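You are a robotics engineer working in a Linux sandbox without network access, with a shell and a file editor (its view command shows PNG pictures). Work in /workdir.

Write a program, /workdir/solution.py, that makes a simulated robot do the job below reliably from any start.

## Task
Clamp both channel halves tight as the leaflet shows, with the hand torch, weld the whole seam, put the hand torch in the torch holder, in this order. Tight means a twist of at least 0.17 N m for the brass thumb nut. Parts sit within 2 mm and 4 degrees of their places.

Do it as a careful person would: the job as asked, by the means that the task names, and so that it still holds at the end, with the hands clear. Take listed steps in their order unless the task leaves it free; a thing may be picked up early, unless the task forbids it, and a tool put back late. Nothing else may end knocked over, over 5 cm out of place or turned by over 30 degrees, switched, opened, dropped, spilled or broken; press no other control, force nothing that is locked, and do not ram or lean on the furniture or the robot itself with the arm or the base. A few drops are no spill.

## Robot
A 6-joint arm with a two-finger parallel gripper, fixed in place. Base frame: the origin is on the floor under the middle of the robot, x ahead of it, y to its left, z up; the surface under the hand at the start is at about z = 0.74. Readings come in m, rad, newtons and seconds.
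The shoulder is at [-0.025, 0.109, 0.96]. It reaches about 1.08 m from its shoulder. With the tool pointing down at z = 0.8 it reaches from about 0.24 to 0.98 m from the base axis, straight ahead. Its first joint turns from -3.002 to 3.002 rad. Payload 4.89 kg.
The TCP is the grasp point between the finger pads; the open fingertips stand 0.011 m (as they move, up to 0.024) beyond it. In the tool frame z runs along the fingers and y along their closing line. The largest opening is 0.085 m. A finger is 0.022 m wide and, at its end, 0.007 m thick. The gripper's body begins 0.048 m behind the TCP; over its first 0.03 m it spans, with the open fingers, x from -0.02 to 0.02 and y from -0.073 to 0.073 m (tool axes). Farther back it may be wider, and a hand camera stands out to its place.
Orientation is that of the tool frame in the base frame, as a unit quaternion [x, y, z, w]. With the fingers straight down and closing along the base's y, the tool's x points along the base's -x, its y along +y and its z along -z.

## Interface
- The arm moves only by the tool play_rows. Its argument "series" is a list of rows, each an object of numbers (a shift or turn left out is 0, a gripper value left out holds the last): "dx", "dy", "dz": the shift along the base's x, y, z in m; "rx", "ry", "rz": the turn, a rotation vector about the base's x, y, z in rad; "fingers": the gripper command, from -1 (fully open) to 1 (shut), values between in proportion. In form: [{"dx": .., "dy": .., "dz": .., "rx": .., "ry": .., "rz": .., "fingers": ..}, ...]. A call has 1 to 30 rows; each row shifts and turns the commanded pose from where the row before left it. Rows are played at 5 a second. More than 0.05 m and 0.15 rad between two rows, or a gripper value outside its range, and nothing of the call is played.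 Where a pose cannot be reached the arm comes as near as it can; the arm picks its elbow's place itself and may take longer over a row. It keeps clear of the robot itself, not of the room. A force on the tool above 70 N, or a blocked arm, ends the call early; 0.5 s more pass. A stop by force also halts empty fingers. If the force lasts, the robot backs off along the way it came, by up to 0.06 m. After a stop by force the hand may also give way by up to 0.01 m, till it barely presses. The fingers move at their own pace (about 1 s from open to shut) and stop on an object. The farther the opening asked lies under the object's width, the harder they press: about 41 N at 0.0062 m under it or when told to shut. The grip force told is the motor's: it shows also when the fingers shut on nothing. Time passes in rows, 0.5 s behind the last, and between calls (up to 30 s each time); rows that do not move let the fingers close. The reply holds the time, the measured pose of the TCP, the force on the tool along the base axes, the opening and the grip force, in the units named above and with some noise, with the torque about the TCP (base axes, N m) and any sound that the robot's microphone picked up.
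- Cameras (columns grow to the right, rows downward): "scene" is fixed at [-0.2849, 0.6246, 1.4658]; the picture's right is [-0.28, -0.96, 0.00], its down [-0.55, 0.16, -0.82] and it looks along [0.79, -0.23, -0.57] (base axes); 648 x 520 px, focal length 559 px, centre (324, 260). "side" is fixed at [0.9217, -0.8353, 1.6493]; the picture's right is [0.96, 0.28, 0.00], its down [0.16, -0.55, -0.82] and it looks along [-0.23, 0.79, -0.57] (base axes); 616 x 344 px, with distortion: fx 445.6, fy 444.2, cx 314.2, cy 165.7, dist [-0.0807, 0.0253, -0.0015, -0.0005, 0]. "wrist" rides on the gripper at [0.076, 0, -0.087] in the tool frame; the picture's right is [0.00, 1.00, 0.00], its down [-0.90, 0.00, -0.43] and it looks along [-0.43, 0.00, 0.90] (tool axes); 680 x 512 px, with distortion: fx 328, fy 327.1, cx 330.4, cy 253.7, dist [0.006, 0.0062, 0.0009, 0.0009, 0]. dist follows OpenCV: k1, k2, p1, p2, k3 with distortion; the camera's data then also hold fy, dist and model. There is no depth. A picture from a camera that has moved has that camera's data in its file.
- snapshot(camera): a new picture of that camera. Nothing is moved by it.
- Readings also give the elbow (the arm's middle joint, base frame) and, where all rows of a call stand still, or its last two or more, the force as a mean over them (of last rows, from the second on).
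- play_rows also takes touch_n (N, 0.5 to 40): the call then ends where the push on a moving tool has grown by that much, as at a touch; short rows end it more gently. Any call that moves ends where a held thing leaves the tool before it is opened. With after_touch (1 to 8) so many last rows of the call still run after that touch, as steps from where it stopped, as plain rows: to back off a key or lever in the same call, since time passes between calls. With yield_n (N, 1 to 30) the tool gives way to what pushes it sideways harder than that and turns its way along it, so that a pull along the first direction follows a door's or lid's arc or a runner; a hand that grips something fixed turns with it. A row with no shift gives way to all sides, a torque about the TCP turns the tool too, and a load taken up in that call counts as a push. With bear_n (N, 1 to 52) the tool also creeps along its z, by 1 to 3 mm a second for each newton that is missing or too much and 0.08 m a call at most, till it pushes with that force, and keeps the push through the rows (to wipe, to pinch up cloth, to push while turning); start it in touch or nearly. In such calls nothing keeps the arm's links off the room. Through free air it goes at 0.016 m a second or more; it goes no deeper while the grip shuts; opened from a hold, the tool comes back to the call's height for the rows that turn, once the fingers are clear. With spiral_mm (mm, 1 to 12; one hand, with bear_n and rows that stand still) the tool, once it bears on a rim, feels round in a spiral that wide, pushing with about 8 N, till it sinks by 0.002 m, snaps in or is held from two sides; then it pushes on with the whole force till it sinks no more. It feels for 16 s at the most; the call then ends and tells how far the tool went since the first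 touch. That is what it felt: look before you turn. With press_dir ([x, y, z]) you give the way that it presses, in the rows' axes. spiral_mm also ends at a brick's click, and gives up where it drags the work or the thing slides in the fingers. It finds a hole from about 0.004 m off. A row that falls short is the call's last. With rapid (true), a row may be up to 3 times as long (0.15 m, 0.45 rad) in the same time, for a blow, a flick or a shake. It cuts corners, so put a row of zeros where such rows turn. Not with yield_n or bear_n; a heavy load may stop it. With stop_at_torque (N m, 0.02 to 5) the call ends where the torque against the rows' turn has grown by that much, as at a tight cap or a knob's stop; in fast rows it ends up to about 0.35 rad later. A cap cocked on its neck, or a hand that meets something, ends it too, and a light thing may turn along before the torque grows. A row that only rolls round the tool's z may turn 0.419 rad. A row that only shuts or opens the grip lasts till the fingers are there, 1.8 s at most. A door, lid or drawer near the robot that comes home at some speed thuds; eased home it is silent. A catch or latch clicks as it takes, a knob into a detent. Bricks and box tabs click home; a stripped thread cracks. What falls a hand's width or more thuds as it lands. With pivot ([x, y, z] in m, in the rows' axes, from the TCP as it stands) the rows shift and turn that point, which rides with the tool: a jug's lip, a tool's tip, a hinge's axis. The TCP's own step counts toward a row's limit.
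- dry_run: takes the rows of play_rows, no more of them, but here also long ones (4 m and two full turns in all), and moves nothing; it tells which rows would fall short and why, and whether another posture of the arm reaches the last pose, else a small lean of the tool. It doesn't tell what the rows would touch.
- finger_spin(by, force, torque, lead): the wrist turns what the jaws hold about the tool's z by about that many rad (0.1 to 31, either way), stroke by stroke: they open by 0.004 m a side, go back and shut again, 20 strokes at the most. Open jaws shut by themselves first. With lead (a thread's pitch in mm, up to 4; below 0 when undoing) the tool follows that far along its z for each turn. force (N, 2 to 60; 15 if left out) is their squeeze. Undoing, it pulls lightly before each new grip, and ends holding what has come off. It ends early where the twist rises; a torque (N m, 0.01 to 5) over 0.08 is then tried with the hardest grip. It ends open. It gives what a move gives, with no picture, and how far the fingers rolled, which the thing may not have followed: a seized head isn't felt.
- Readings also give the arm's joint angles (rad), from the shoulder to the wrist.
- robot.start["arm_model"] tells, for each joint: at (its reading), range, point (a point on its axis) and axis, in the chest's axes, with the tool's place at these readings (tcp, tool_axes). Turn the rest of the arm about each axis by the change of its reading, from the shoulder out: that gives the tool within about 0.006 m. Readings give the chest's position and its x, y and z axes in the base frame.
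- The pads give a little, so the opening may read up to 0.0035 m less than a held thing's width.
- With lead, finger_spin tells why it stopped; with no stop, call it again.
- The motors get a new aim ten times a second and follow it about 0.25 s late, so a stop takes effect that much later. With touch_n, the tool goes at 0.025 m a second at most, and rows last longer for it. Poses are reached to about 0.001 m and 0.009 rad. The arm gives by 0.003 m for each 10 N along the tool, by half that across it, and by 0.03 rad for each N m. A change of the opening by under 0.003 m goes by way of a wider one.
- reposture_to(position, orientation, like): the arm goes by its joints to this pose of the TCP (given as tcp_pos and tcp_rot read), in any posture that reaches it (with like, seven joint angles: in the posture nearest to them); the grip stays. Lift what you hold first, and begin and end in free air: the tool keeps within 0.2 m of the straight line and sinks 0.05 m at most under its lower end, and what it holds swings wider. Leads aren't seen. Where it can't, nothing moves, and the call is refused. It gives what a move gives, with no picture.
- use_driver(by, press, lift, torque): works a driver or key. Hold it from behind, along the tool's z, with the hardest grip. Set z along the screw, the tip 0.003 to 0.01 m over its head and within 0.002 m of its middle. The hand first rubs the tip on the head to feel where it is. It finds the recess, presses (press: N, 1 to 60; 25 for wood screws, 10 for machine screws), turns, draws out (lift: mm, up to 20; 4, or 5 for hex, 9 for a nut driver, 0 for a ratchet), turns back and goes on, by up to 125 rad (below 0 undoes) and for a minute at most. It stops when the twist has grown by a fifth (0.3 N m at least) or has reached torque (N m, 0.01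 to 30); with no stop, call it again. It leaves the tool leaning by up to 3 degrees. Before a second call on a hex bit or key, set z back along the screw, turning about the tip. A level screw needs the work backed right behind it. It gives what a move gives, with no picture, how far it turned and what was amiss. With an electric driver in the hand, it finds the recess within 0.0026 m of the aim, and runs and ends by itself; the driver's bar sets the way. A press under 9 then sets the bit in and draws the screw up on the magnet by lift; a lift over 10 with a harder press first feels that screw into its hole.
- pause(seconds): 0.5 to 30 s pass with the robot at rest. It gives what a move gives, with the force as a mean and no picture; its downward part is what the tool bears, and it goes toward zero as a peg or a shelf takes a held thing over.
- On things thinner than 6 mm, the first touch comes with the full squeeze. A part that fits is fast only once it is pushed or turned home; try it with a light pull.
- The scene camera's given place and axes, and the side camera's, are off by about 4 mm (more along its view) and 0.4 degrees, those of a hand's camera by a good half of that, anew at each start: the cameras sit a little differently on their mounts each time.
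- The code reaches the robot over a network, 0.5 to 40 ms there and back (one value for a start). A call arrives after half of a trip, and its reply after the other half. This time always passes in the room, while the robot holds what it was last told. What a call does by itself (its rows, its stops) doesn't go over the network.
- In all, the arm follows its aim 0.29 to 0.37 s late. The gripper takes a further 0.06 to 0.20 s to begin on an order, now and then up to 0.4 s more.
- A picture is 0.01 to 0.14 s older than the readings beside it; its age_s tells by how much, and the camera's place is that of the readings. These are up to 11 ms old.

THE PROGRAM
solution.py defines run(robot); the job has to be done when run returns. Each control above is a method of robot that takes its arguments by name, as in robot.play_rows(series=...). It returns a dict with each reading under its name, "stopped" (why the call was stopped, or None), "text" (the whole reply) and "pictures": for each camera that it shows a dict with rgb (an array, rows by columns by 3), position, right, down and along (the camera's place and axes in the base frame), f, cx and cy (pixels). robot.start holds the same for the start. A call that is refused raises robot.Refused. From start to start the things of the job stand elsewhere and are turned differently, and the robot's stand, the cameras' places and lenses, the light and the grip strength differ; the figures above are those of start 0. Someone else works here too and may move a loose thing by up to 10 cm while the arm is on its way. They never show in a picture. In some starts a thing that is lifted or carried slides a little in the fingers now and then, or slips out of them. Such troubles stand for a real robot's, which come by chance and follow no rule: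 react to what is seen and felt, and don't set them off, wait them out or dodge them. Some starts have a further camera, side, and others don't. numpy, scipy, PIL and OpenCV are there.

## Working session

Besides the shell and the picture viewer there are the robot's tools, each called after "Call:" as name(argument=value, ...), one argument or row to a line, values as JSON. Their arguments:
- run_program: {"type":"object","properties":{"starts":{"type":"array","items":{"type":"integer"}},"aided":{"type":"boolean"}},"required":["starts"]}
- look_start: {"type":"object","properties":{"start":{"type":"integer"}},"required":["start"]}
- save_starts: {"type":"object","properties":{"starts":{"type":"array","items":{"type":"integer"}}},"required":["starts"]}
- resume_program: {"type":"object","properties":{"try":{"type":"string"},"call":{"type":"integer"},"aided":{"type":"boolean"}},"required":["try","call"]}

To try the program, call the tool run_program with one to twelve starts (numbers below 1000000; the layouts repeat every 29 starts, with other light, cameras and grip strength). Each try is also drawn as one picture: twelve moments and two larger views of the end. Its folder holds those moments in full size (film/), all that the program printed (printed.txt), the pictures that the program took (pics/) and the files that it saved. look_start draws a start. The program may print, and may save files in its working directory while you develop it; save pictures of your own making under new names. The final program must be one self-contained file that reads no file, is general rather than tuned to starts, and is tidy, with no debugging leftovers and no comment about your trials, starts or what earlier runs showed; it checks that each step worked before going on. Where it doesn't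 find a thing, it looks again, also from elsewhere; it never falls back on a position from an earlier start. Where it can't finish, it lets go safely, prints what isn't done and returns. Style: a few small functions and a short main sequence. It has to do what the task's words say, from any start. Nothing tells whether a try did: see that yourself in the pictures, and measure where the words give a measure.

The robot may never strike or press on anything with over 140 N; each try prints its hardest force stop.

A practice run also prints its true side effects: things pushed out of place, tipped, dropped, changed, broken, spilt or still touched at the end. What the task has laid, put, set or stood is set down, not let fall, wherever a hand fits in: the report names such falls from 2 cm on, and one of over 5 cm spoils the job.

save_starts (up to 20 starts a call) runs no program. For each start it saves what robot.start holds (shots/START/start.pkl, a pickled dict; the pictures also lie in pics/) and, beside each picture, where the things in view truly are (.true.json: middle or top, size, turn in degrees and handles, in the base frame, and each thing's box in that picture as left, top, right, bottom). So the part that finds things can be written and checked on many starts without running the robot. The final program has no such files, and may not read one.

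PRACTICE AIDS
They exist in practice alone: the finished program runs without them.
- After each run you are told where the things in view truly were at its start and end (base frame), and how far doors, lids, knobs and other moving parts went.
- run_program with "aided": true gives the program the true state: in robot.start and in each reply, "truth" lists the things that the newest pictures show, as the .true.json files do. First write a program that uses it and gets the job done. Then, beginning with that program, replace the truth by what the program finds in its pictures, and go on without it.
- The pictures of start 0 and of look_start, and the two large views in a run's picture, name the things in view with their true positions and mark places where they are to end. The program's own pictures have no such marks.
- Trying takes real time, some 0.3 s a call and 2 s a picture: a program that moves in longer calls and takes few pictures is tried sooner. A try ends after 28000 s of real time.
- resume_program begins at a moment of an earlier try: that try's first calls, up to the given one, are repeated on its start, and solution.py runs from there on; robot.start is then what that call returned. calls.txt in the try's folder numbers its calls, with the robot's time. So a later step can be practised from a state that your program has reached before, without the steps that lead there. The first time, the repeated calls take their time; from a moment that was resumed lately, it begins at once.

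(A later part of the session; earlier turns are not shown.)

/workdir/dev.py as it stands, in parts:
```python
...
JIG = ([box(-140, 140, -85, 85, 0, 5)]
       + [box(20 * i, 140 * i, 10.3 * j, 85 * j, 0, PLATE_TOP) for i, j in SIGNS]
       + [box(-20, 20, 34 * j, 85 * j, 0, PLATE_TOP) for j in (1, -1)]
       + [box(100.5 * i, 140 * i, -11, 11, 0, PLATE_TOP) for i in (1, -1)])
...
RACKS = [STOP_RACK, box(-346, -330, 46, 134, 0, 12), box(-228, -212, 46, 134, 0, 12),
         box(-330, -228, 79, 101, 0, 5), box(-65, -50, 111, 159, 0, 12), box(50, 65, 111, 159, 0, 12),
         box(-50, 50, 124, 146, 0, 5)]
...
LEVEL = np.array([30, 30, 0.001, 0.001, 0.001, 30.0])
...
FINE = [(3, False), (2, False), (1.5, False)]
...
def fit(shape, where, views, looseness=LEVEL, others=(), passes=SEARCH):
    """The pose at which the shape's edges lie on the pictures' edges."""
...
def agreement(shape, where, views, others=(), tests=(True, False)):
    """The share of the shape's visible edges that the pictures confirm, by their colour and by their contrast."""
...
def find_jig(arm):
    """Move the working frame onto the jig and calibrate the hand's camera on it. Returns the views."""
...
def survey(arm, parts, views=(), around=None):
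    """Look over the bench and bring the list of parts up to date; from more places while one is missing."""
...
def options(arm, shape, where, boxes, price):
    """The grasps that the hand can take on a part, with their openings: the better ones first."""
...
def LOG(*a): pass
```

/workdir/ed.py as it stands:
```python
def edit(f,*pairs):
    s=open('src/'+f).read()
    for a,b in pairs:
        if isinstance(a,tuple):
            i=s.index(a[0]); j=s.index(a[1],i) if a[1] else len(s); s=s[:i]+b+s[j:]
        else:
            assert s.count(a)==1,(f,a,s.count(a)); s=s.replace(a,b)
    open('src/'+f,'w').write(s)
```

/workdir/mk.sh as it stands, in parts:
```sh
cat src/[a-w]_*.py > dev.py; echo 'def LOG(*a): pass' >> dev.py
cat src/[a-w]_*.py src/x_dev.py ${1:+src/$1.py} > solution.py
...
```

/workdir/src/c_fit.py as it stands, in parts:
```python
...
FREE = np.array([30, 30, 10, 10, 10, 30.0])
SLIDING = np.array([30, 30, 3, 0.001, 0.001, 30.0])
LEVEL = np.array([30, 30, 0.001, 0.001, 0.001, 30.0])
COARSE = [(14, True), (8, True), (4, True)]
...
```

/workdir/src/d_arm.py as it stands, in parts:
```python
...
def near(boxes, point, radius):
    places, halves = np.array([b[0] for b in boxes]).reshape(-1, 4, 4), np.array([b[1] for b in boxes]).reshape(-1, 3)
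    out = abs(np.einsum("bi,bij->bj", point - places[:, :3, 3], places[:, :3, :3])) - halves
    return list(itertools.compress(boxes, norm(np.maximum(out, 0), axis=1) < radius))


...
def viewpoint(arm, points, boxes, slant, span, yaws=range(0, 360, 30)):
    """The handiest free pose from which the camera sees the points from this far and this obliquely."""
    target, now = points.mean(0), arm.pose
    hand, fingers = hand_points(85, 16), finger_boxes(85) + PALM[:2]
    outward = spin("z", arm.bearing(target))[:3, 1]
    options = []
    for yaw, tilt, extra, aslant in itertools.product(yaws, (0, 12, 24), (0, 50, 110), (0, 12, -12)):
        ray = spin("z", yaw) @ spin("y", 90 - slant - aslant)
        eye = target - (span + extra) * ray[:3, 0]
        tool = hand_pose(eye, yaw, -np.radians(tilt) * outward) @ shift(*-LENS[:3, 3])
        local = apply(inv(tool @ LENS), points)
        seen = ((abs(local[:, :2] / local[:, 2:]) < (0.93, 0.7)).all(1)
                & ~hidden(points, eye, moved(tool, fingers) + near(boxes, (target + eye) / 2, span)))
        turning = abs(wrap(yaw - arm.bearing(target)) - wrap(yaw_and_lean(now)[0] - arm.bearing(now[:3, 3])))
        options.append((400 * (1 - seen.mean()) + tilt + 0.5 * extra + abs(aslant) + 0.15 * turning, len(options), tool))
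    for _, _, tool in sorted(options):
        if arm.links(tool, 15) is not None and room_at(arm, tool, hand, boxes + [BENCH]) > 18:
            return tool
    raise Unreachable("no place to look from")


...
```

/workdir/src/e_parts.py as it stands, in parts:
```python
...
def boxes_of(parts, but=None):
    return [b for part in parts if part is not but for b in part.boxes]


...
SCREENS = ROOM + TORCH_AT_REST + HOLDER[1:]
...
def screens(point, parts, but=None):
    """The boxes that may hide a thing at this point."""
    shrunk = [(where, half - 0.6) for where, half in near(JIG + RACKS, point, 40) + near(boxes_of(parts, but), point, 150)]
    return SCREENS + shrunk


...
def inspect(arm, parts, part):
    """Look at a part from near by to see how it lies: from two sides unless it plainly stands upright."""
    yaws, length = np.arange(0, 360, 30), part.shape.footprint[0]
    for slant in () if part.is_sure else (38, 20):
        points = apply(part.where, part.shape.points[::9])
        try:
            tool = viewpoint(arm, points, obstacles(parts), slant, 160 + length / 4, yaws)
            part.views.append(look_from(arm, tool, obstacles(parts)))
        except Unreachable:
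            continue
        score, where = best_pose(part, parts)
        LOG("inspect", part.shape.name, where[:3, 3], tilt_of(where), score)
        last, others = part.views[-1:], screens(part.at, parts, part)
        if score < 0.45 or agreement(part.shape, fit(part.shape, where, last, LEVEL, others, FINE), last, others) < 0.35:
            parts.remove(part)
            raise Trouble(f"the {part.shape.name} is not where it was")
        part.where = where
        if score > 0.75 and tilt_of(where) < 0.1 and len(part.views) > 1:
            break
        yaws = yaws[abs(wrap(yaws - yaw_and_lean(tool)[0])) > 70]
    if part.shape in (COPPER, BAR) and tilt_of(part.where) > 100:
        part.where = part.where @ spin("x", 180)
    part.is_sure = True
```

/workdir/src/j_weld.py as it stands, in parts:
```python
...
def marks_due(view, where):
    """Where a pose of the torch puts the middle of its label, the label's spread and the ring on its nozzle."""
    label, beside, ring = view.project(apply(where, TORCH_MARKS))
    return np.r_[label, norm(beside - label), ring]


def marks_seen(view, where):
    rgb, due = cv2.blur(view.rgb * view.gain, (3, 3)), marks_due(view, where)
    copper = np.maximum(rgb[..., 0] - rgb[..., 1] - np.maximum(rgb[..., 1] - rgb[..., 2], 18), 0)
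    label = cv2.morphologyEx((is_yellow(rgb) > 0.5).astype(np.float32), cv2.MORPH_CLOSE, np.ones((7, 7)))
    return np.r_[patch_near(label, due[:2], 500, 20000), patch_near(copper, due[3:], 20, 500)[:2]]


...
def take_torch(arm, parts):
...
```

```bash
cd /workdir && cat src/g_hand.py src/h_jig.py src/i_nuts.py
```

```text
# ---------------------------------------------------------------- picking and placing

EMPTY = 0.85


def grip(arm, part, grasp, run_in):
    """Come in along the fingers and close them on a part."""
    tool = part.where @ grasp.reach
    arm.align(tool @ shift(z=-run_in))
    if arm.move(tool, 5, touch_n=10):
        raise Trouble(f"the fingers met something by the {part.shape.name}")
    LOG("at grasp", difference(arm.pose, tool), arm.force)
    part.grip, part.grasp = inv(arm.pose) @ tool @ inv(grasp.hold), grasp
    part.grip[1, 3] = inv(grasp.hold)[1, 3]
    arm.fingers(0)
    LOG("gripped", arm.opening, arm.force)
    arm.held, part.views, part.place, part.is_sure = part, [], None, False
    check_held(arm)


def pick(arm, parts, part, grasp, opening):
    """Look once more from just above, grip the part and lift it."""
    view = look_from(arm, part.where @ grasp.reach @ shift(z=-HOVER), obstacles(parts), opening)
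    if not still_there(part, parts, [view]):
        parts.remove(part)
        raise Trouble(f"the {part.shape.name} has moved")
    grip(arm, part, grasp, 22)
    arm.follow(arm.line(arm.aim, shift(z=10) @ arm.aim, 5) + [shift(z=10) @ arm.aim @ shift(z=-12)], 1)
    LOG("lifted", arm.opening, arm.force, arm.reply["grasp_force"])
    check_held(arm)


def is_held(arm):
    width = arm.held.grasp.width
    return abs(arm.opening - width + 0.5) < min(12 if arm.held.shape is TORCH else 3, 0.55 * width)


def check_held(arm):
    if not is_held(arm):
        raise Trouble(f"the {arm.held.shape.name} is not in the fingers")


def pose_in_fingers(shape, expected, view):
    """The agreement and pose of a held part that may have shifted along the pads, sunk or pitched between them.

    The frame is level, with y along the closing line. A nut mirrors what is around it, so only its edges count.
    """
    shifting, sagging = np.array([3, 0.5, 0.001, 0.001, 0.001, 1]), np.array([0.3, 0.5, 3, 0.001, 3, 1])
    tried = [fit(shape, shift(x) @ expected, [view], shifting, (), FINE) for x in (0, 1.5, -1.5, 4, -4, 8, -8)]
    tried += [fit(shape, nudged(expected, np.array([0, 0, -sink, 0, pitch, 0])), [view], sagging, (), FINE)
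              for sink, pitch in itertools.product((0, 2, 4, 7, 10), (0, 4, -4, 12, -12, 24, -24))]
    tried += [] if shape.is_round else [fit(shape, expected, [view], sagging)]
    tests = (False,) if shape.is_round else (True, False)
    doubts = [abs(difference(found, expected)) @ (0.02, 0.02, 0.02, 0, 0.006, 0) for found in tried]
    scores = [agreement(shape, found, [view], (), tests) - doubt for found, doubt in zip(tried, doubts)]
    return max(scores), tried[np.argmax(scores)]


def carry(arm, parts, where):
    """Take the held part to a pose in the air, and measure how it lies in the fingers there."""
    part = arm.held
    travel(arm, where @ inv(part.grip), obstacles(parts, part), rest=2)
    check_held(arm)
    view = arm.look()
    level = shift(*arm.pose[:3, 3]) @ spin("z", yaw_and_lean(arm.pose)[0])
    expected = inv(level) @ arm.pose @ part.grip
    score, found = pose_in_fingers(part.shape, expected, view.place(arm.frame @ level, arm.mount))
    LOG("in hand", difference(found, expected), score)
    if score > 0.4:
        part.grip = inv(arm.pose) @ level @ found


def release(arm, opening):
    """Open the fingers and draw them back."""
    part, arm.held = arm.held, None
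    part.where = arm.pose @ part.grip
    arm.fingers(opening)
    arm.move(arm.aim @ shift(z=-HOVER), 15, rest=2)


def set_down(arm, parts, where, opening):
    """Lower the held part till it touches the bench, let go and see where it has come to rest."""
    part = arm.held
    carry(arm, parts, shift(z=14) @ where)
    arm.move(shift(z=-6) @ where @ inv(part.grip), 2, touch_n=4)
    LOG("set down", difference(arm.pose @ part.grip, where), arm.force)
    release(arm, opening)
    part.where = at_rest(part.shape, part.where)
    part.views = [arm.look()]
    inspect(arm, parts, part)


def push_out(arm, parts, part):
    """Push a part out of a corner with the fingertips. It has to be found anew afterwards."""
    first, last = push_plan(arm, part, obstacles(parts, part))
    LOG("NOTE push", part.at, first[:3, 3], last[:3, 3], yaw_and_lean(first)[0])
    travel(arm, shift(z=HOVER) @ first, obstacles(parts), 0, rest=2)
    arm.align(shift(z=18) @ first)
    if not arm.move(first, 5, touch_n=6):
        arm.move(last, 3, touch_n=6)
    arm.move(shift(z=30) @ arm.aim, 10)
    parts.remove(part)


def restage(arm, parts, part):
    """Move a part to a free place on the bench, turning it toward upright on the way."""
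    boxes = obstacles(parts, part)
    for grasp, opening in itertools.islice(rough_options(arm, part.shape, part.where, boxes), 5):
        with contextlib.suppress(Unreachable):
            where, wide = free_pose(arm, part, grasp, boxes)
            LOG("restage", part.shape.name, part.at, tilt_of(part.where), "lean", np.degrees(yaw_and_lean(part.where @ grasp.reach)[1]), grasp.cost, grasp.width, opening, "to", where[:3, 3], tilt_of(where))
            pick(arm, parts, part, grasp, opening)
            break
    else:
        push_out(arm, parts, part)
        raise Trouble(f"the {part.shape.name} cannot be gripped where it lies")
    set_down(arm, parts, where, wide)


def direct_grasp(arm, parts, part, goals):
    """A grasp that suits both the part where it lies and one of its goals, or None."""
    boxes = obstacles(parts, part)
    choices = options(arm, part.shape, part.where, boxes, if_square) if tilt_of(part.where) < 25 else ()
    for grasp, opening in itertools.islice(choices, 12):
        if goals is None:
            return grasp, opening, None, None
        for goal in sorted(goals, key=lambda g: abs(wrap(yaw_and_lean(g @ grasp.hold)[0] - arm.bearing(g[:3, 3])))):
            gap, wide = best_opening(arm, part.shape, goal, grasp.hold, grasp.width, boxes)
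            if gap > 0.5:
                return grasp, opening, goal, wide
    return None


def lies_on_jig(part):
    return part.place is None and (abs(apply(part.where, part.shape.points)[:, :2]) < PLATE[1][:2] - 4).all(1).any()


def fetch(arm, parts, shape, goals):
    """Clear the jig, then take a free part in a grasp that suits a goal. Returns that goal and the opening there."""
    free = [part for part in parts if part.shape is shape and part.place is None]
    if not free:
        raise Trouble(f"no {shape.name} is in sight")
    part = min(free, key=lambda p: norm(p.at) - 1e3 * lies_on_jig(p))
    for stray in sorted(parts, key=lambda p: -p.at[2]):
        if stray is not part and lies_on_jig(stray):
            inspect(arm, parts, stray)
            restage(arm, parts, stray)
    inspect(arm, parts, part)
    for _ in range(6):
        plan = direct_grasp(arm, parts, part, goals)
        if plan:
            pick(arm, parts, part, *plan[:2])
            return plan[2:]
        restage(arm, parts, part)
    raise Trouble(f"the {shape.name} cannot be brought upright")


# ---------------------------------------------------------------- setting up the jig

class Place:
    """Where a part belongs on the jig, and from how high above it the part has to be guided in."""

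    def __init__(self, shape, where, rim):
        self.shape, self.where, self.rim = shape, where, rim
        self.goals = [where] if shape is HALF else [where, where @ spin("z", 180)]


NUT_SEAT = 39
PLACES = ([Place(COPPER, shift(z=10), 10)]
          + [Place(STOP, shift(0, HOLE_Y * j, 22.5), 8) for j in (1, -1)]
          + [Place(HALF, shift(0, 27.5 * j, 31) @ spin("z", 90 - 90 * j), 15) for j in (1, -1)]
          + [Place(BAR, shift(0, STUD_Y * j, 24), 20) for j in (1, -1)]
          + [Place(NUT, shift(STUD_X * i, STUD_Y * j, NUT_SEAT), 8) for j in (1, -1) for i in (1, -1)])


def height_over(arm, goal):
    """How far the held part is above its goal, the give of the arm aside."""
    return (arm.pose @ arm.held.grip)[2, 3] - goal[2, 3]


def feel_in(arm, goal, rim, search):
    """Bear the held part on its place and feel round till it sinks in."""
    arm.align(shift(z=rim + 2) @ goal @ inv(arm.held.grip))
    return arm.follow([], 5, bear_n=10, spiral_mm=search)


def lay_against_stop(arm, goal, rim, search):
    """Lower a channel half clear of its stop, draw it out against the stop and let it down between its pegs."""
    outward = 2.5 * goal[:3, 1]
    for along in (0, search / 3, -search / 3):
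        arm.align(shift(*-outward) @ shift(along, 0, rim + 3) @ goal @ inv(arm.held.grip))
        if not arm.move(shift(z=1.5 - rim) @ arm.aim, 3, touch_n=5):
            arm.move(shift(*1.6 * outward) @ arm.aim, 1, touch_n=3)
            arm.move(shift(z=-8) @ arm.aim, 1, touch_n=6)
        LOG("laid", difference(arm.pose @ arm.held.grip, goal))
        if height_over(arm, goal) < 1.8:
            return
        arm.move(shift(z=rim) @ arm.aim, 5)


def check_seated(arm, parts, part, goal):
    """Make sure by looking that a part sits in its place; from other sides too if in doubt."""
    views, others = [arm.look()], screens(goal[:3, 3], parts, part)
    for again in (False, True, True):
        if again:
            yaws = yaw_and_lean(arm.pose)[0] + np.array([90, -90, 60, -60])
            tool = viewpoint(arm, apply(goal, part.shape.points[::9]), obstacles(parts), 35, 200, yaws)
            views.append(look_from(arm, tool, obstacles(parts)))
        where = fit(part.shape, goal, views, LEVEL, others, SEARCH[2:])
        free = fit(part.shape, where, views, np.array([5, 5, 5, 0.3, 3, 3]), others, FINE)
        miss, score = difference(where, goal), agreement(part.shape, where, views, others)
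        LOG("seated", miss, score, difference(free, goal))
        if (score > 0.6 - 0.1 * again and norm(miss[:2]) < 1.7 and abs(miss[5]) < 2
                and abs(free[2, 3] - goal[2, 3]) < 1.8):
            part.where = where
            return
    raise Trouble(f"the {part.shape.name} does not sit in its place")


def install(arm, parts, place):
    """Fetch a part and seat it on the jig."""
    goal, opening = fetch(arm, parts, place.shape, place.goals)
    part, guide = arm.held, lay_against_stop if place.shape is HALF else feel_in
    for search in (3, 6):
        carry(arm, parts, shift(z=place.rim + 7) @ goal)
        guide(arm, goal, place.rim, search)
        LOG("guided", difference(arm.pose @ part.grip, goal), arm.force)
        check_held(arm)
        if height_over(arm, goal) < 3:
            release(arm, opening)
            check_seated(arm, parts, part, goal)
            part.place = place
            return
        arm.move(shift(z=place.rim + 7 - height_over(arm, goal)) @ arm.aim, 5)
    raise Trouble(f"the {place.shape.name} does not go in")




# ---------------------------------------------------------------- the nuts

PITCH = 1.25
STROKE = 280


def over_nut(arm, nut):
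    """The hand's pose round a nut on its stud, wound back for a stroke."""
    return hand_pose(nut.at + (0, 0, tip_reach(22) - 2.5), arm.easy_yaw(nut.at) + STROKE / 2)


def roll(arm, degrees, pace, opening, **options):
    """Set the fingers, then roll the hand about its own axis; clockwise from above is positive."""
    count = int(abs(degrees) / pace) + 1
    return arm.follow([arm.aim @ spin("z", degrees * i / count) for i in range(count + 1)], 0, opening, **options)


def twist(arm, nut, degrees, pace, opening, torque):
    """Turn a nut clockwise. Returns by how many degrees, and whether the twist rose to the torque."""
    before = yaw_and_lean(arm.pose)[0]
    stopped = roll(arm, degrees, pace, opening, stop_at_torque=torque)
    turned = (before - yaw_and_lean(arm.pose)[0] + 20) % 360 - 20
    LOG("stroke", turned, arm.opening, arm.force, arm.pose[:3, 3], stopped)
    if abs(arm.opening - 21.5) > 3:
        raise Trouble("the nut is not between the fingers")
    arm.held, nut.where = None, shift(*nut.at[:2], max(nut.at[2] - PITCH * turned / 360, NUT_SEAT))
    return turned, "torque" in (stopped or "")


def wind_back(arm, nut, degrees):
    roll(arm, -degrees, 23.5, 31)
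    arm.move(over_nut(arm, nut))


def spin_down(arm, nut, degrees):
    """Turn a free-running nut by this much, stroke by stroke."""
    count = int(np.ceil(degrees / STROKE))
    for _ in range(count):
        wind_back(arm, nut, twist(arm, nut, degrees / count, 23.5, 19, 0.15)[0])


def nut_gap(arm, parts, nut):
    """See how far a nut on its stud is above its seat."""
    views, others = [arm.look()], screens(nut.at, parts, nut)
    upright = np.array([0.1, 0.1, 10, 0.001, 0.001, 0.001])
    tried = [fit(NUT, shift(*nut.at[:2], NUT_SEAT + z), views, upright, others, FINE) for z in range(0, 11, 2)]
    score, where = max(((agreement(NUT, w, views, others), w) for w in tried), key=lambda t: t[0])
    LOG("nut gap", where[:3, 3], score, nut.at, arm.pose[:3, 3])
    if score < 0.4:
        raise Trouble("the nut is not on its stud")
    nut.where = shift(*nut.at[:2], where[2, 3])
    return where[2, 3] - NUT_SEAT


def start_nut(arm, parts, place):
    """Fetch a nut, feel it on to its stud and give it the first turns."""
    fetch(arm, parts, NUT, None)
    nut = arm.held
    wound = arm.easy_yaw(place.where[:3, 3]) + STROKE / 2
    goal = place.where @ spin("z", wound - yaw_and_lean(nut.grasp.hold)[0])
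    for search in (3, 5):
        carry(arm, parts, shift(z=place.rim + 7) @ goal)
        if tilt_of(DOWN @ nut.grip) > 10:
            raise Trouble("the nut has turned in the fingers")
        caught = feel_in(arm, goal, place.rim, search)
        LOG("guided", difference(arm.pose @ nut.grip, goal), arm.force)
        check_held(arm)
        strained, miss = norm(arm.reply["contact_force"][:2]) > 6.5, difference(arm.pose @ nut.grip, goal)
        if (caught or strained or norm(miss[:2]) < 1.2) and abs(miss[2] - place.rim + 1) < 3:
            break
        arm.move(shift(z=8) @ arm.aim, 5)
    else:
        raise Trouble("the nut does not find its stud")
    nut.where = shift(z=place.rim - 0.5) @ place.where
    if strained:
        wind_back(arm, nut, 0)
    else:
        arm.move(hand_pose(arm.pose[:3, 3] - (0, 0, 1), wound))
    spin_down(arm, nut, 3 * STROKE)
    if not 1.5 < nut_gap(arm, parts, nut) < place.rim - 1.3:
        raise Trouble("the nut has not caught its thread")
    nut.place = place


def reach_for_nut(arm, parts, nut):
    """Bring the open fingers round a nut on its stud."""
    tool = over_nut(arm, nut)
    if norm(arm.pose[:2, 3] - tool[:2, 3]) > 3 or arm.pose[2, 3] > tool[2, 3] + 3:
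        travel(arm, tool @ shift(z=-20), obstacles(parts), 31, rest=1)
        if arm.move(tool, 5, touch_n=10):
            raise Trouble("the fingers met something by the nut")


def run_down(arm, parts, nut):
    """Turn a nut down till it nearly touches the bar; any farther and it would lever the bar's other end up."""
    reach_for_nut(arm, parts, nut)
    for allowed in (1.6, 1.6, 3):
        spin_down(arm, nut, 360 * (nut.at[2] - NUT_SEAT - 0.9) / PITCH)
        if nut_gap(arm, parts, nut) < allowed:
            return
    if nut.at[2] > NUT_SEAT + 6.5:
        nut.place, nut.is_stuck = None, True
    raise Trouble("the nut does not run down")


def tighten(arm, parts, nut):
    """Turn a nut with the hardest grip till it has twice taken a twist well over the task's 0.17 N m.

    The pads slip round the knurl at about 0.009 N m for each newton of grip, so a weak grip asks less.
    """
    reach_for_nut(arm, parts, nut)
    met = 0
    for _ in range(6):
        arm.fingers(0)
        torque, turned = float(np.clip(0.008 * arm.reply["grasp_force"], 0.19, 0.24)), 0
        while met < 2 and turned < 190:
            degrees, rose = twist(arm, nut, 235 - turned, 8, None, torque)
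            met, turned = met + rose, turned + max(degrees, 5)
        wind_back(arm, nut, turned)
        if met == 2:
            if nut_gap(arm, parts, nut) > 1.8:
                raise Trouble("the nut binds above its seat")
            return
    raise Trouble("the nut does not come tight")
```

```bash
cd /workdir && cat src/j_weld.py src/j_x_fallen.py src/k_main.py src/x_dev.py src/y_tmp.py t35.py
```

```text
# ---------------------------------------------------------------- welding

TORCH_HOME = shift(345, -70.5, 15)
LABEL = Shape("label", [prism(oblong(14, 18.2), 147.9, 148, 1.5, shift(y=6.3))], [box(-18, 18, -19.5, 30.5, 88, 148)],
              is_yellow, steepest=0.7)
TORCH = Shape("torch", [LABEL.edges], LABEL.solids + [box(-6, 6, -6, 6, 0, 88), box(-15, 15, 30, 165, 110, 143)], None)
TORCH_GRASP = Grasp(hand_pose((0, 21, 116), 90, (0.35, 0, 0)) @ shift(z=-tip_reach(36)), 36, 0)
TORCH_MARKS = [(0, 6.3, 148), (8.1, 6.3, 148), (0, -3.6, 23.5)]
SEAM_END, SEAM_TOP, TORCH_CRUISE = 85, PLATE_TOP + SHEET, 122


def patch_near(shown, pixel, least, most):
    """The middle and the spread across of the map's strongest patch of this size near a pixel."""
    _, labels, stats, centres = cv2.connectedComponentsWithStats((shown > 0).astype(np.uint8))
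    gaps = norm(centres - pixel, axis=1)
    worth = np.bincount(labels.ravel(), shown.ravel()) / (gaps + 20) ** 2
    worth *= (stats[:, 4] > least) & (stats[:, 4] < most) & (gaps < 80)
    if not worth.any():
        return np.full(3, np.nan)
    patch = cv2.moments(shown * (labels == worth.argmax()))
    return np.array([patch["m10"], patch["m01"], np.sqrt(patch["mu20"] * patch["m00"])]) / patch["m00"]


def marks_due(view, where):
    """Where a pose of the torch puts the middle of its label, the label's spread and the ring on its nozzle."""
    label, beside, ring = view.project(apply(where, TORCH_MARKS))
    return np.r_[label, norm(beside - label), ring]


def marks_seen(view, where):
    rgb, due = cv2.blur(view.rgb * view.gain, (3, 3)), marks_due(view, where)
    copper = np.maximum(rgb[..., 0] - rgb[..., 1] - np.maximum(rgb[..., 1] - rgb[..., 2], 18), 0)
    label = cv2.morphologyEx((is_yellow(rgb) > 0.5).astype(np.float32), cv2.MORPH_CLOSE, np.ones((7, 7)))
    return np.r_[patch_near(label, due[:2], 500, 20000), patch_near(copper, due[3:], 20, 500)[:2]]


def locate_torch(view, where, offsets):
    """The held torch's pose near a guess. The offsets tell how its marks showed when it was gripped."""
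    seen, pads = marks_seen(view, where) - offsets, shift(*TORCH_GRASP.hold[:3, 3])
    if np.isnan(seen[0]):
        raise Trouble("the torch is not in sight")

    def slid(x):
        return where @ pads @ nudged(np.eye(4), x) @ inv(pads)

    return slid(solve(lambda x: np.nan_to_num(seen - marks_due(view, slid(x))) * (1, 1, 2, 1, 1),
                      np.array([1, 1.5, 2, 4, 0.7, 0.01]), 100))


def see_torch_home(view):
    where = fit(LABEL, TORCH_HOME, [view])
    LOG("torch home", difference(where, TORCH_HOME), agreement(LABEL, where, [view]))
    if agreement(LABEL, where, [view]) < 0.5 or norm(difference(where, TORCH_HOME)[:2]) > 6:
        raise Trouble("the torch does not sit in its holder")
    return where


def take_torch(arm, parts):
    view = look_from(arm, TORCH_HOME @ TORCH_GRASP.hold @ shift(z=-HOVER), obstacles(parts), 60)
    torch = Part(TORCH, see_torch_home(view))
    grip(arm, torch, TORCH_GRASP, 42)
    view, where = arm.look(), arm.pose @ torch.grip
    torch.offsets = np.nan_to_num(marks_seen(view, where) - marks_due(view, where))
    LOG("offsets", torch.offsets)


def hold_torch_at(arm, where):
    """Take the torch to a pose, and make up for how it has shifted in the fingers. Returns the last view."""
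    torch = arm.held
    for _ in range(3):
        if arm.move(where @ inv(torch.grip), 20, rest=2):
            raise Trouble(f"the torch was stopped: {arm.reply['stopped']}")
        check_held(arm)
        view = arm.look()
        found = locate_torch(view, arm.pose @ torch.grip, torch.offsets)
        miss = difference(found, arm.pose @ torch.grip)
        LOG("torch in hand", miss)
        torch.grip = inv(arm.pose) @ found
        if norm(miss[:3]) < 4:
            break
    return view


def carry_torch(arm, where):
    """Take the torch up, across above its holder's height and down to a pose."""
    now = arm.pose @ arm.held.grip
    hold_torch_at(arm, shift(*now[:2, 3], TORCH_CRUISE))
    arm.move(shift(*where[:2, 3], TORCH_CRUISE) @ inv(arm.held.grip), 25)
    hold_torch_at(arm, where)


def weld_pass(arm, first, last):
    """Touch down on the seam, draw the nozzle along it at 3 cm a second and lift it off."""
    to_tool = inv(arm.held.grip)
    arm.align(shift(first, 0, SEAM_TOP + 5) @ to_tool)
    touched = arm.move(shift(z=-10) @ arm.aim, 1, touch_n=2)
    depth = (arm.pose @ arm.held.grip)[2, 3]
    LOG("touch", (arm.pose @ arm.held.grip)[:3, 3], arm.force)
    if touched and abs(depth - SEAM_TOP) < 4:
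        path = [shift(x, 0, depth) @ to_tool for x in np.linspace(first, last, int((first - last) / 6.2) + 2)]
        arm.follow(path[:1] + path, bear_n=5, press_dir=[0, 0, -1])
    LOG("pass", (arm.pose @ arm.held.grip)[:3, 3], arm.force)
    arm.move(shift(z=20) @ arm.aim, 8)


def bare_spots(view):
    """The places along the seam that show no straw-coloured bead."""
    along = np.arange(2.5 - SEAM_END, SEAM_END - 2, 1.5)
    points = np.array([[(x, y, SEAM_TOP + 0.5) for y in np.arange(-3.5, 3.6, 0.5)] for x in along])
    red, _, blue = chroma(sample(view.rgb * view.gain, view.project(points)))
    return along[(red - blue > 0.07).sum(1) < 6]


def weld(arm, parts):
    """Weld the seam, and go over whatever the camera still sees bare."""
    if not arm.held:
        take_torch(arm, parts)
    above, bare = shift(z=SEAM_TOP + 20), np.array([-SEAM_END, SEAM_END])
    carry_torch(arm, above)
    for _ in range(4):
        weld_pass(arm, min(bare.max() + 5, SEAM_END - 1.5), max(bare.min() - 5, -SEAM_END - 1))
        bare = bare_spots(hold_torch_at(arm, above))
        LOG("bare", bare)
        if not len(bare):
            return
    raise Unfit("the seam is not welded throughout")


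def return_torch(arm, parts):
    carry_torch(arm, shift(z=TORCH_CRUISE - TORCH_HOME[2, 3]) @ TORCH_HOME)
    nearly = shift(z=12) @ TORCH_HOME @ inv(arm.held.grip)
    if not arm.move(nearly, 5, touch_n=6):
        arm.align(nearly)
        arm.move(shift(z=-17) @ arm.aim, 2, touch_n=5)
    LOG("torch down", difference(arm.pose @ arm.held.grip, TORCH_HOME), arm.force)
    if height_over(arm, TORCH_HOME) > 4:
        raise Trouble("the torch does not go into its holder")
    release(arm, 60)
    see_torch_home(arm.look())


# ---------------------------------------------------------------- a torch that has slipped out

HEAD = shift(0, 5.5, 118)
FALLEN = Shape("fallen torch", [prism(oblong(17.3, 24.3), -29.3, 29.3, 2),
                                prism(circle(5, 0, -5.5), -96, -40, coloured=False),
                                prism(oblong(13, 55), -7.3, 23.3, where=shift(y=80), coloured=False)],
               [box(-17.3, 17.3, -24.3, 24.3, -29.3, 29.3), box(-3.5, 3.5, -9, -2, -118, -29),
                box(-13, 13, 25, 135, -7.3, 23.3)], is_red)
GRASPS[FALLEN] = (pinches([shift(0, 10, 8) @ spin("z", 90)], 36, (10, 0), (0, 10, -10), PITCHES + (48, -48))
                  + pinches([shift(0, y, 8) @ spin("y", a) @ spin("z", 90) for y in (48, 64) for a in (90, -90)],
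                            32, (9, 4), (0,), (0,), 20))


def likeliest(guesses, views):
    """The agreement and pose of the torch, fitted from the best of these guesses."""
    rough = [fit(FALLEN, guess, views, FREE, HOLDER[1:], COARSE) for guess in guesses]
    rough.sort(key=lambda where: -agreement(FALLEN, where, views, HOLDER[1:]))
    fine = [fit(FALLEN, where, views, FREE, HOLDER[1:], [(8, False), (5, False)] + FINE) for where in rough[:12]]
    return max(((agreement(FALLEN, where, views, HOLDER[1:]), where) for where in fine), key=lambda t: t[0])


def red_spot(views):
    """The point over the bench where the views agree most on the red of the torch's head."""
    points = np.mgrid[-200:500:6, -220:280:6, 15:200:6].reshape(3, 117, -1).transpose(1, 2, 0)
    votes = sum(sample(cv2.blur(is_red(v.rgb), (45, 45)), v.project(points)) for v in views)
    return points[votes > 0.95 * votes.max()].mean(0)


# ---------------------------------------------------------------- the job

def part_in(parts, place):
    return next((part for part in parts if part.place is place), None)


def screw_on(arm, parts, place):
    """Start a nut on its stud, unless a mishap has left one there, and run it down."""
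    for nut in parts:
        if nut.shape is NUT and norm(nut.at - place.where[:3, 3] - (0, 0, 4)) < 6 and not nut.is_stuck:
            if norm(nut.at[:2] - place.where[:2, 3]) < 2 and tilt_of(nut.where) < 10:
                nut.place, nut.where = place, shift(*place.where[:2, 3], nut.at[2])
    if not part_in(parts, place):
        start_nut(arm, parts, place)
    run_down(arm, parts, part_in(parts, place))


def clamp(arm, parts, first, second):
    """Tighten a bar's two nuts in turn; the last round shows that both hold."""
    for place in (second, first, second):
        tighten(arm, parts, part_in(parts, place))


def free_hand(arm, parts):
    """After a mishap: set down whatever the fingers still hold, however they hold it, and draw back."""
    part = arm.held
    if part in parts and arm.opening > EMPTY and not arm.move(shift(z=25) @ arm.aim, 5, touch_n=9):
        part.where, part.grasp = arm.pose @ part.grip, Grasp(inv(part.grip), arm.opening + 0.5, 0)
        with contextlib.suppress(Trouble):
            return set_down(arm, parts, *free_pose(arm, part, part.grasp, obstacles(parts, part)))
    if arm.held and arm.opening > EMPTY:
        arm.move(shift(z=-arm.aim[2, 3]) @ arm.aim, 5, touch_n=5)
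    parts[:], arm.held = [other for other in parts if other is not part], None
    arm.fingers(min(arm.opening + 9, 85))
    arm.move(arm.aim @ shift(z=-45), 10)


def holds_torch(arm):
    return arm.held and arm.held.shape is TORCH and is_held(arm)


def persist(arm, parts, step, *places):
    """Do a step; after a mishap free the hand, see where everything is and try again."""
    for tries_left in range(11, -1, -1):
        try:
            return step(arm, parts, *places)
        except Trouble as trouble:
            LOG("TROUBLE", trouble)
            if not tries_left or isinstance(trouble, Unfit):
                raise
        if not holds_torch(arm):
            spot = arm.pose[:3, 3]
            free_hand(arm, parts)
            survey(arm, parts, around=spot)


def let_go(arm, parts):
    """Leave things safe when the job cannot be finished."""
    with contextlib.suppress(Trouble, arm.robot.Refused):
        if holds_torch(arm):
            return_torch(arm, parts)
    with contextlib.suppress(arm.robot.Refused):
        free_hand(arm, parts)


def steps():
    """The job's steps in their order: a name, a function and the places that it concerns."""
    for place in PLACES[:7]:
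        yield f"seat a {place.shape.name}", install, place
    for first, second in (PLACES[7:9], PLACES[9:]):
        yield "screw on a thumb nut", screw_on, first
        yield "screw on a thumb nut", screw_on, second
        yield "tighten a pair of thumb nuts", clamp, first, second
    yield "weld the seam", weld
    yield "put the torch in its holder", return_torch


def run(robot):
    robot = Spy(robot)  # DEV
    arm, parts, left = Arm(robot), [], list(steps())
    try:
        if RESUME: arm, parts, left = resume(robot, left)  # DEV
        else: survey(arm, parts, find_jig(arm))  # DEV
        while left:
            checkpoint(arm, parts, left)  # DEV
            persist(arm, parts, *left[0][1:])
            left.pop(0)
        arm.move(shift(z=60) @ arm.aim)
    except (Trouble, robot.Refused) as trouble:
        let_go(arm, parts)
        print(f"Stopped: {trouble}. Not done: {'; '.join(step[0] for step in left)}.")
    finally: dump(arm)  # DEV


import pickle,os,time
np.set_printoptions(precision=2,suppress=True,linewidth=200)
TIMES=[]; VIEWS=[]; TAG=['']; CALLS=[0]; FULL=[]
def LOG(*a):
    s=' '.join(f'{x:.2f}' if isinstance(x,(float,np.floating)) else str(x) for x in a)
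    FULL.append(f'[{CALLS[0]}] '+s)
    if s.startswith('TROUBLE'): print(FULL[-1][:150])
class Spy:
    def __init__(s,r): s._r=r; s.start=r.start; s.Refused=r.Refused
    def __getattr__(s,n):
        f=getattr(s._r,n)
        def g(**k):
            t0=time.time(); r=f(**k); CALLS[0]+=1; TIMES.append((CALLS[0],n,round(time.time()-t0,2),r.get('clock')))
            if n!='snapshot':
                extra=[l for l in r['text'].split('\n') if not l.startswith(('joints allow','clock','tcp_','contact_force','moment','gripper_w','grasp_f','joint an','elbow','chest','mean force'))]
                o={a:b for a,b in k.items() if a!='series'}
                if ('bear_n' in o) or (r['stopped'] and 'stop_at_torque' not in o) or extra: LOG('  >',n,o,'t',r.get('clock'),'F',r['contact_force'],'M',r['moment'],'w',r['gripper_width'],'|',' / '.join(extra)[:420])
            return r
        return g
def _look(self):
    rep=self.robot.snapshot(camera="wrist"); pic=rep["pictures"]["wrist"]
    d={k:v for k,v in pic.items() if k!='rgb'}; d['png']=cv2.imencode('.png',pic['rgb'])[1]
    VIEWS.append(dict(pic=d,tool=self.frame@self.pose,opening=self.opening,truth=rep.get('truth'),tag=(CALLS[0],TAG[0])))
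    v=View(pic,self.frame@self.pose,self.lens,self.opening).place(self.frame,self.mount); v.gain=v.gain*self.tint; return v
Arm.look=_look
STATES={}; T0=time.time()
RESUME=None
def resume(robot,left):
    arm,parts=restore(robot,*RESUME); n=pickle.load(open(f'/workdir/runs/{RESUME[0]}/states.pkl','rb'))[RESUME[1]]['left']
    return arm,parts,left[-n:]
def checkpoint(arm,parts,left):
    name=left if isinstance(left,str) else left[0][0]; TAG[0]=name
    STATES[CALLS[0]]=dict(left=len(left),torch=(arm.held.grip,arm.held.offsets) if arm.held and arm.held.shape is TORCH else None,arm={k:v for k,v in arm.__dict__.items() if k not in('robot','reply','held')},parts=[(p.shape.name,dict({k:v for k,v in p.__dict__.items() if k not in('shape','views','grasp')},views=[],place=PLACES.index(p.place) if p.place else None,gi=GRASPS[p.shape].index(p.grasp) if p.grasp in GRASPS[p.shape] else None)) for p in parts],held=parts.index(arm.held) if arm.held in parts else None)
    LOG('== checkpoint',name,'cpu',time.process_time(),'wall',time.time()-T0,'sim',arm.reply.get('clock'))
def restore(robot,run,call):
    st=pickle.load(open(f'/workdir/runs/{run}/states.pkl','rb'))[call]; CALLS[0]=call
    arm=Arm.__new__(Arm); arm.tint=1; arm.__dict__.update(st['arm']); arm.robot=robot; arm.reply=robot.start
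    parts=[]
    for n,dd in st['parts']:
        p=Part([k for k in KINDS if k.name==n][0],dd['where']); p.__dict__.update(dd); parts.append(p)
        if dd.get('place') is not None: p.place=PLACES[dd['place']]
        if dd.get('gi') is not None: p.grasp=GRASPS[p.shape][dd['gi']]
    arm.held=None if st['held'] is None else parts[st['held']]
    if st.get('torch') is not None: arm.held=Part(TORCH,TORCH_HOME); arm.held.grip,arm.held.offsets=st['torch']; arm.held.grasp=TORCH_GRASP
    return arm,parts
def dump(arm):
    pickle.dump(dict(log=VIEWS,frame=arm.frame,mount=arm.mount,lens=arm.lens),open('log.pkl','wb'))
    pickle.dump(TIMES,open('times.pkl','wb')); pickle.dump(STATES,open('states.pkl','wb')); open('full.txt','w').write('\n'.join(FULL)+'\n')
def run(robot):
    robot=Spy(robot); arm,parts=restore(robot,'031_start73',455); arm.told_aim=arm.frame@arm.pose
    print([t for t in robot.start['truth'] if 'torch' in t['name']],arm.flange,arm.wrist,arm.upper,arm.fore,arm.offset)
    try:
        take_torch(arm,parts); now=arm.pose@arm.held.grip
        hold_torch_at(arm,shift(*now[:2,3],TORCH_CRUISE))
        arm.move(shift(-150,30)@arm.aim,25)
        arm.held=None; arm.fingers(60); arm.move(shift(z=40)@arm.aim,rest=6); arm.look(); print('dropped',CALLS[0])
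    except Trouble as e: print(e)
    finally:
        for x,y,z,yaw in ((300,-80,400,90),(100,-80,400,90),(220,40,380,180),(200,0,250,90),(200,0,250,0)):
            with contextlib.suppress(Trouble): look_from(arm,camera_at(arm,x,y,z,yaw),STATION+CLUTTER)
        dump(arm)
from t13 import *
import time,sys
def draw(v,where):
    im=np.clip(255*(v.rgb/200)**0.7,0,255).astype(np.uint8)[...,::-1].copy()
    l,px,n,o=visible_edges(v,FALLEN,where,HOLDER[1:])
    for p in px: cv2.circle(im,(int(round(p[0])),int(round(p[1]))),1,(0,255,0),-1)
    c=v.project(where[None,:3,3])[0].astype(int); x=int(np.clip(c[0]-170,0,340)); y=int(np.clip(c[1]-170,0,172)); return im[y:y+340,x:x+340]
if __name__=='__main__':
  rows=[]
  for run,cs in (('034_start73',(470,472,474,476)),('033_start73',(466,469,481,483))):
    V=load(run); views=[V[c] for c in cs]; t0=time.time()
    spot=red_spot(views); t1=time.time()
    turns=Rotation.create_group('I').as_rotvec()
    s,w=likeliest([pose(spot,t) for t in turns],views[1:])
    print(spot,s,w[:3,3],heading(w),tilt_of(w),apply(w@inv(HEAD),[0,71.5,74]),t1-t0,time.time()-t1)
    rows.append(np.hstack([draw(v,w) for v in views]))
  cv2.imwrite('v/a.png',np.vstack(rows))
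```

```bash
cd /workdir && cat > /tmp/e.py <<'EOF'
from ed import edit
edit('j_weld.py',
('''    torch.offsets = np.nan_to_num(marks_seen(view, where) - marks_due(view, where))
''','''    offsets = np.nan_to_num(marks_seen(view, where) - marks_due(view, where))
    torch.offsets = offsets * (abs(offsets).max() < 8)
'''),
('''def return_torch(arm, parts):
''','''def return_torch(arm, parts):
    if not arm.held:
        take_torch(arm, parts)
'''))
edit('c_fit.py',('''SLIDING = np.array([30, 30, 3, 0.001, 0.001, 30.0])
''',''))
EOF
PYTHONPATH=. python3 /tmp/e.py; grep -n SLIDING src/*.py; cat > build.py <<'EOF'
import re,glob,sys
skip=sys.argv[1:]
text=''.join(open(f).read() for f in sorted(glob.glob('src/[a-w]_*.py')) if not any(s in f for s in skip))
out=[]
for l in text.split('\n'):
    if l.strip().startswith('LOG('): continue
    if l.endswith('# DEV'):
        if 'else: survey' in l: out.append('        survey(arm, parts, find_jig(arm))')
        continue
    out.append(l)
t=re.sub(r'\n{4,}','\n\n\n','\n'.join(out)).rstrip('\n')+'\n'
open('final.py','w').write(t)
for i,l in enumerate(t.split('\n'),1):
    if len(l)>120: print(i,len(l),l[:60])
print(len(t.split('\n')),'lines')
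EOF
python3 build.py j_x_; python3 -m pyflakes final.py; python3 -c "import final"; grep -n "LOG\|DEV\|print" final.py; ls runs | tail -30; cat t33.py
```

```text
src/y_base.py:40:    view=arm.look(); w=fit(part.shape,part.where,[view],SLIDING,screens(part.at,[p for p in parts if p is not part])); e=inv(goal)@w
src/y_exp.py:40:    view=arm.look(); w=fit(part.shape,part.where,[view],SLIDING,screens(part.at,[p for p in parts if p is not part])); e=inv(goal)@w
691 121         options.append((400 * (1 - seen.mean()) + tilt + 0.5
863 123     shrunk = [(where, half - 0.6) for where, half in near(JI
1028 121         if score < 0.45 or agreement(part.shape, fit(part.sh
1806 lines
340:    def __init__(self, name, edges, solids, colour, count=1, footprint=None, rests=(np.eye(4),), steepest=-2):
342:        self.count, self.footprint, self.rests, self.steepest = count, footprint, rests, steepest
832:    """Where the shape's footprint best fits the map: the match, and a level pose."""
833:    length, width, _ = shape.footprint
919:        gap = (abs((GRID - spot[:2, 3]) @ spot[:2, :2]) - np.array(shape.footprint[:2]) / 2).max(-1)
938:        for score, where in sightings(shape, views, parts, shape.footprint[2] + lift) if missing(parts, shape) else ():
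1010:        height = shape.footprint[2] + max(0, apply(part.where, shape.points)[:, 2].min())
1018:    yaws, length = np.arange(0, 360, 30), part.shape.footprint[0]
1153:    for axis, degrees, allowed in leans + [("x", a, 45) for a in (0, 47, -47) if shape.footprint[0] > 100]:
1805:        print(f"Stopped: {trouble}. Not done: {'; '.join(step[0] for step in left)}.")
023_start49
024_start34
024_start38
024_start53
025_start38
026_start43
027_start29
027_start45
027_start52
027_start54
028_start54
029_start59
029_start64
029_start69
029_start83
030_start61
030_start62
030_start65
030_start66
030_start70
030_start76
031_start68
031_start73
031_start75
031_start77
031_start79
031_start99
032_start73
033_start73
034_start73
import glob,re,pickle
tot=0;drops=0;tl=0
for f in sorted(glob.glob('runs/0[23]*/full.txt')):
    if '026_' in f or '028_' in f: continue
    try: T={c:t for c,n,w,t in pickle.load(open(f.replace('full.txt','times.pkl'),'rb'))}
    except Exception: continue
    g=None;out=[];n=0
    for l in open(f):
        m=re.match(r'\[(\d+)\] (.*)',l)
        if not m: continue
        c,s=int(m[1]),m[2]
        if s.startswith('gripped'): g=c;w=s.split()[1]; n+=1
        if s.startswith('TROUBLE') and ('left the tool' in s or 'not in the fingers' in s) and g in T and c in T:
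            out.append(f'w{float(w):.0f}:{T[c]-T[g]:.0f}s')
    tot+=n;drops+=len(out); print(f.split('/')[1],n,out)
print(tot,drops)
python3.13: No module named pyflakes
```

```bash
cd /workdir && cat > /tmp/e.py <<'EOF'
from ed import edit
edit('d_arm.py',
('''        options.append((400 * (1 - seen.mean()) + tilt + 0.5 * extra + abs(aslant) + 0.15 * turning, len(options), tool))
''','''        cost = 400 * (1 - seen.mean()) + tilt + 0.5 * extra + abs(aslant) + 0.15 * turning
        options.append((cost, len(options), tool))
'''))
edit('e_parts.py',
('''    shrunk = [(where, half - 0.6) for where, half in near(JIG + RACKS, point, 40) + near(boxes_of(parts, but), point, 150)]
    return SCREENS + shrunk
''','''    close = near(JIG + RACKS, point, 40) + near(boxes_of(parts, but), point, 150)
    return SCREENS + [(where, half - 0.6) for where, half in close]
'''),
('''        if score < 0.45 or agreement(part.shape, fit(part.shape, where, last, LEVEL, others, FINE), last, others) < 0.35:
''','''        latest = agreement(part.shape, fit(part.shape, where, last, LEVEL, others, FINE), last, others)
        if score < 0.45 or latest < 0.35:
'''))
EOF
PYTHONPATH=. python3 /tmp/e.py; python3 build.py j_x_; python3 t33.py; cat fake.py | head -80; cat lay.py | head -40
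```

```text
1808 lines
020_start43 0 []
021_start43 0 []
022_start42 0 []
023_start31 0 []
023_start49 0 []
024_start34 0 []
024_start38 0 []
024_start53 0 []
025_start38 0 []
027_start29 16 ['w22:4s', 'w22:6s']
027_start45 13 []
027_start52 17 ['w22:6s']
027_start54 12 ['w22:2s', 'w21:2s', 'w19:4s']
029_start59 28 ['w3:4s', 'w22:4s', 'w22:6s', 'w21:2s', 'w22:5s', 'w21:4s']
029_start64 21 ['w14:4s', 'w22:4s', 'w22:4s', 'w22:6s']
029_start69 17 []
029_start83 18 ['w22:4s']
030_start61 14 []
030_start62 13 []
030_start65 14 []
030_start66 18 ['w60:8s', 'w3:5s', 'w22:2s']
030_start70 10 []
030_start76 19 ['w22:4s']
031_start68 13 ['w20:2s']
031_start73 16 ['w22:4s', 'w36:2s']
031_start75 14 []
031_start77 16 ['w22:4s', 'w22:4s']
031_start79 13 []
031_start99 16 []
032_start73 1 []
033_start73 1 []
034_start73 1 []
321 26
"""Kinematic dry run of the whole plan on the true layouts (no pictures, no physics)."""
import dev as D; from dev import *; from lay import layout; from truthlib import *; import time,sys
np.set_printoptions(precision=0,suppress=True,linewidth=200)
class Fake:
    class Refused(Exception): pass
    def __init__(s,st): s.start=st; s.r=dict(st); s.t=0; s.w=85; s.force_w=None
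    def play_rows(s,series,**k):
        p=np.array(s.r['tcp_pos']); R=Rotation.from_quat(s.r['tcp_rot']); stop=None
        for row in series:
            d=np.array([row[a] for a in('dx','dy','dz')]); r=np.array([row[a] for a in('rx','ry','rz')])
            assert norm(d)<=0.05 and (norm(r)<=0.15 or (norm(r)<0.419 and norm(d)<1e-4)),(d,r)
            p=p+d; R=Rotation.from_rotvec(r)*R; s.t+=0.2
            if 'fingers' in row: s.w=(1-row['fingers'])*42.5; s.t+=0.6
            if k.get('stop_at_torque',0)>0.17: stop='torque'
        s.t+=0.55
        s.r=dict(s.r,tcp_pos=p,tcp_rot=R.as_quat(),gripper_width=s.w/1000,stopped=stop,grasp_force=30); return s.r
def sim(s,edit=None,upto=None):
    r=Fake(start(s)); arm=Arm(r); F,o=layout(s); arm.frame=F; out=[]
    parts=[Part(sh,m@shift(z=4*(sh is STOP))@spin('y',t if sh is NUT else 0)) for sh,m,t in o]
    if edit: edit(parts)
    def log(*a):
        if a[0] in('restage','TROUBLE','NOTE'): out.append(' '.join(f'{x:.0f}' if isinstance(x,float) else str(x) for x in a))
    D.LOG=log
    Arm.look=lambda self:None; D.still_there=lambda *a:True; D.is_held=lambda a:True; D.survey=lambda *a:None
    Arm.opening=property(lambda a:max(a.robot.w,a.held.grasp.width if a.held else 21.5 if a.robot.w<20 else 0))
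    def inspect(arm,parts,part):
        yaws=np.arange(0,360,30)
        for slant in (38,20):
            tool=viewpoint(arm,apply(part.where,part.shape.points[::9]),obstacles(parts),slant,165,yaws); look_from(arm,tool,obstacles(parts))
            if tilt_of(part.where)<.1: return
            yaws=yaws[abs(wrap(yaws-yaw_and_lean(tool)[0]))>70]
    D.inspect=inspect
    D.carry=lambda arm,parts,where:travel(arm,where@inv(arm.held.grip),obstacles(parts,arm.held),rest=2)
    def feel(arm,goal,rim,sp): arm.move(shift(z=6.5*(arm.held.shape is NUT))@goal@inv(arm.held.grip)); return 'x'
    D.feel_in=D.lay_against_stop=feel
    def seated(arm,parts,part,goal): part.where=goal
    D.check_seated=seated; D.nut_gap=lambda a,p,n:n.at[2]-NUT_SEAT
    D.see_torch_home=lambda v:TORCH_HOME; D.locate_torch=lambda v,w,o:w; D.marks_seen=D.marks_due=lambda v,w:np.zeros(5)
    def wp(arm,*a):
        for x in (85,-85):
            if arm.links(shift(x,0,18)@inv(arm.held.grip)) is None: log('NOTE','seam out of reach')
    D.weld_pass=wp
    D.bare_spots=lambda v:[]
    t0=time.process_time()
    for st in list(steps())[:upto]:
        try: st[1](arm,parts,*st[2:])
        except Trouble as e: out.append(f'FAIL {st[0]}: {e}'); break
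        if st[1] is weld:
            for z in (0,107):
                if arm.links(shift(z=z)@TORCH_HOME@TORCH_GRASP.hold) is None: log('NOTE','torch out of reach',z)
    return f'{s} cpu {time.process_time()-t0:.0f} sim {r.t:.0f} '+''.join('\n    '+x.replace('restage ','') for x in out)
if __name__=='__main__':
    from multiprocessing import Pool
    for x in Pool(2).imap(sim,[int(a) for a in sys.argv[1:]] or range(29)): print(x,flush=True)
import dev as D; from dev import *; from truthlib import *
key={'copper':COPPER,'blue':BAR,'steel':HALF,'side':STOP,'brass':NUT}
def layout(s):
    T=truth(s); j=[t for t in T if t['name']=='seam jig'][0]; tor=[t for t in T if t['name']=='hand torch'][0]
    F=pose((1e3*j['centre'][0],1e3*j['centre'][1],740))@spin('z',j['yaw'])
    if apply(inv(F),1e3*np.array(tor['centre']))[0]<0: F=F@spin('z',180)
    out=[]
    for t in T:
        sh=key.get(t['name'].split()[0])
        if sh: out.append((sh,inv(F)@pose(1e3*np.array(t['centre']))@spin('z',t['yaw']),t['tilt']))
    return F,out
if __name__=='__main__':
    for s in range(29):
        F,o=layout(s); r=apply(inv(F),(0,0,0))
        print(s,f"R{r[0]:.0f},{r[1]:.0f}",' '.join(f"{sh.name.split()[-1][0].upper()}{m[0,3]:.0f},{m[1,3]:.0f},{m[2,3]:.0f}"+(f"y{wrap(heading(m),180):.0f}" if sh is not NUT else '')+(f"T{t}" if t else '') for sh,m,t in o if sh is not COPPER))
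```

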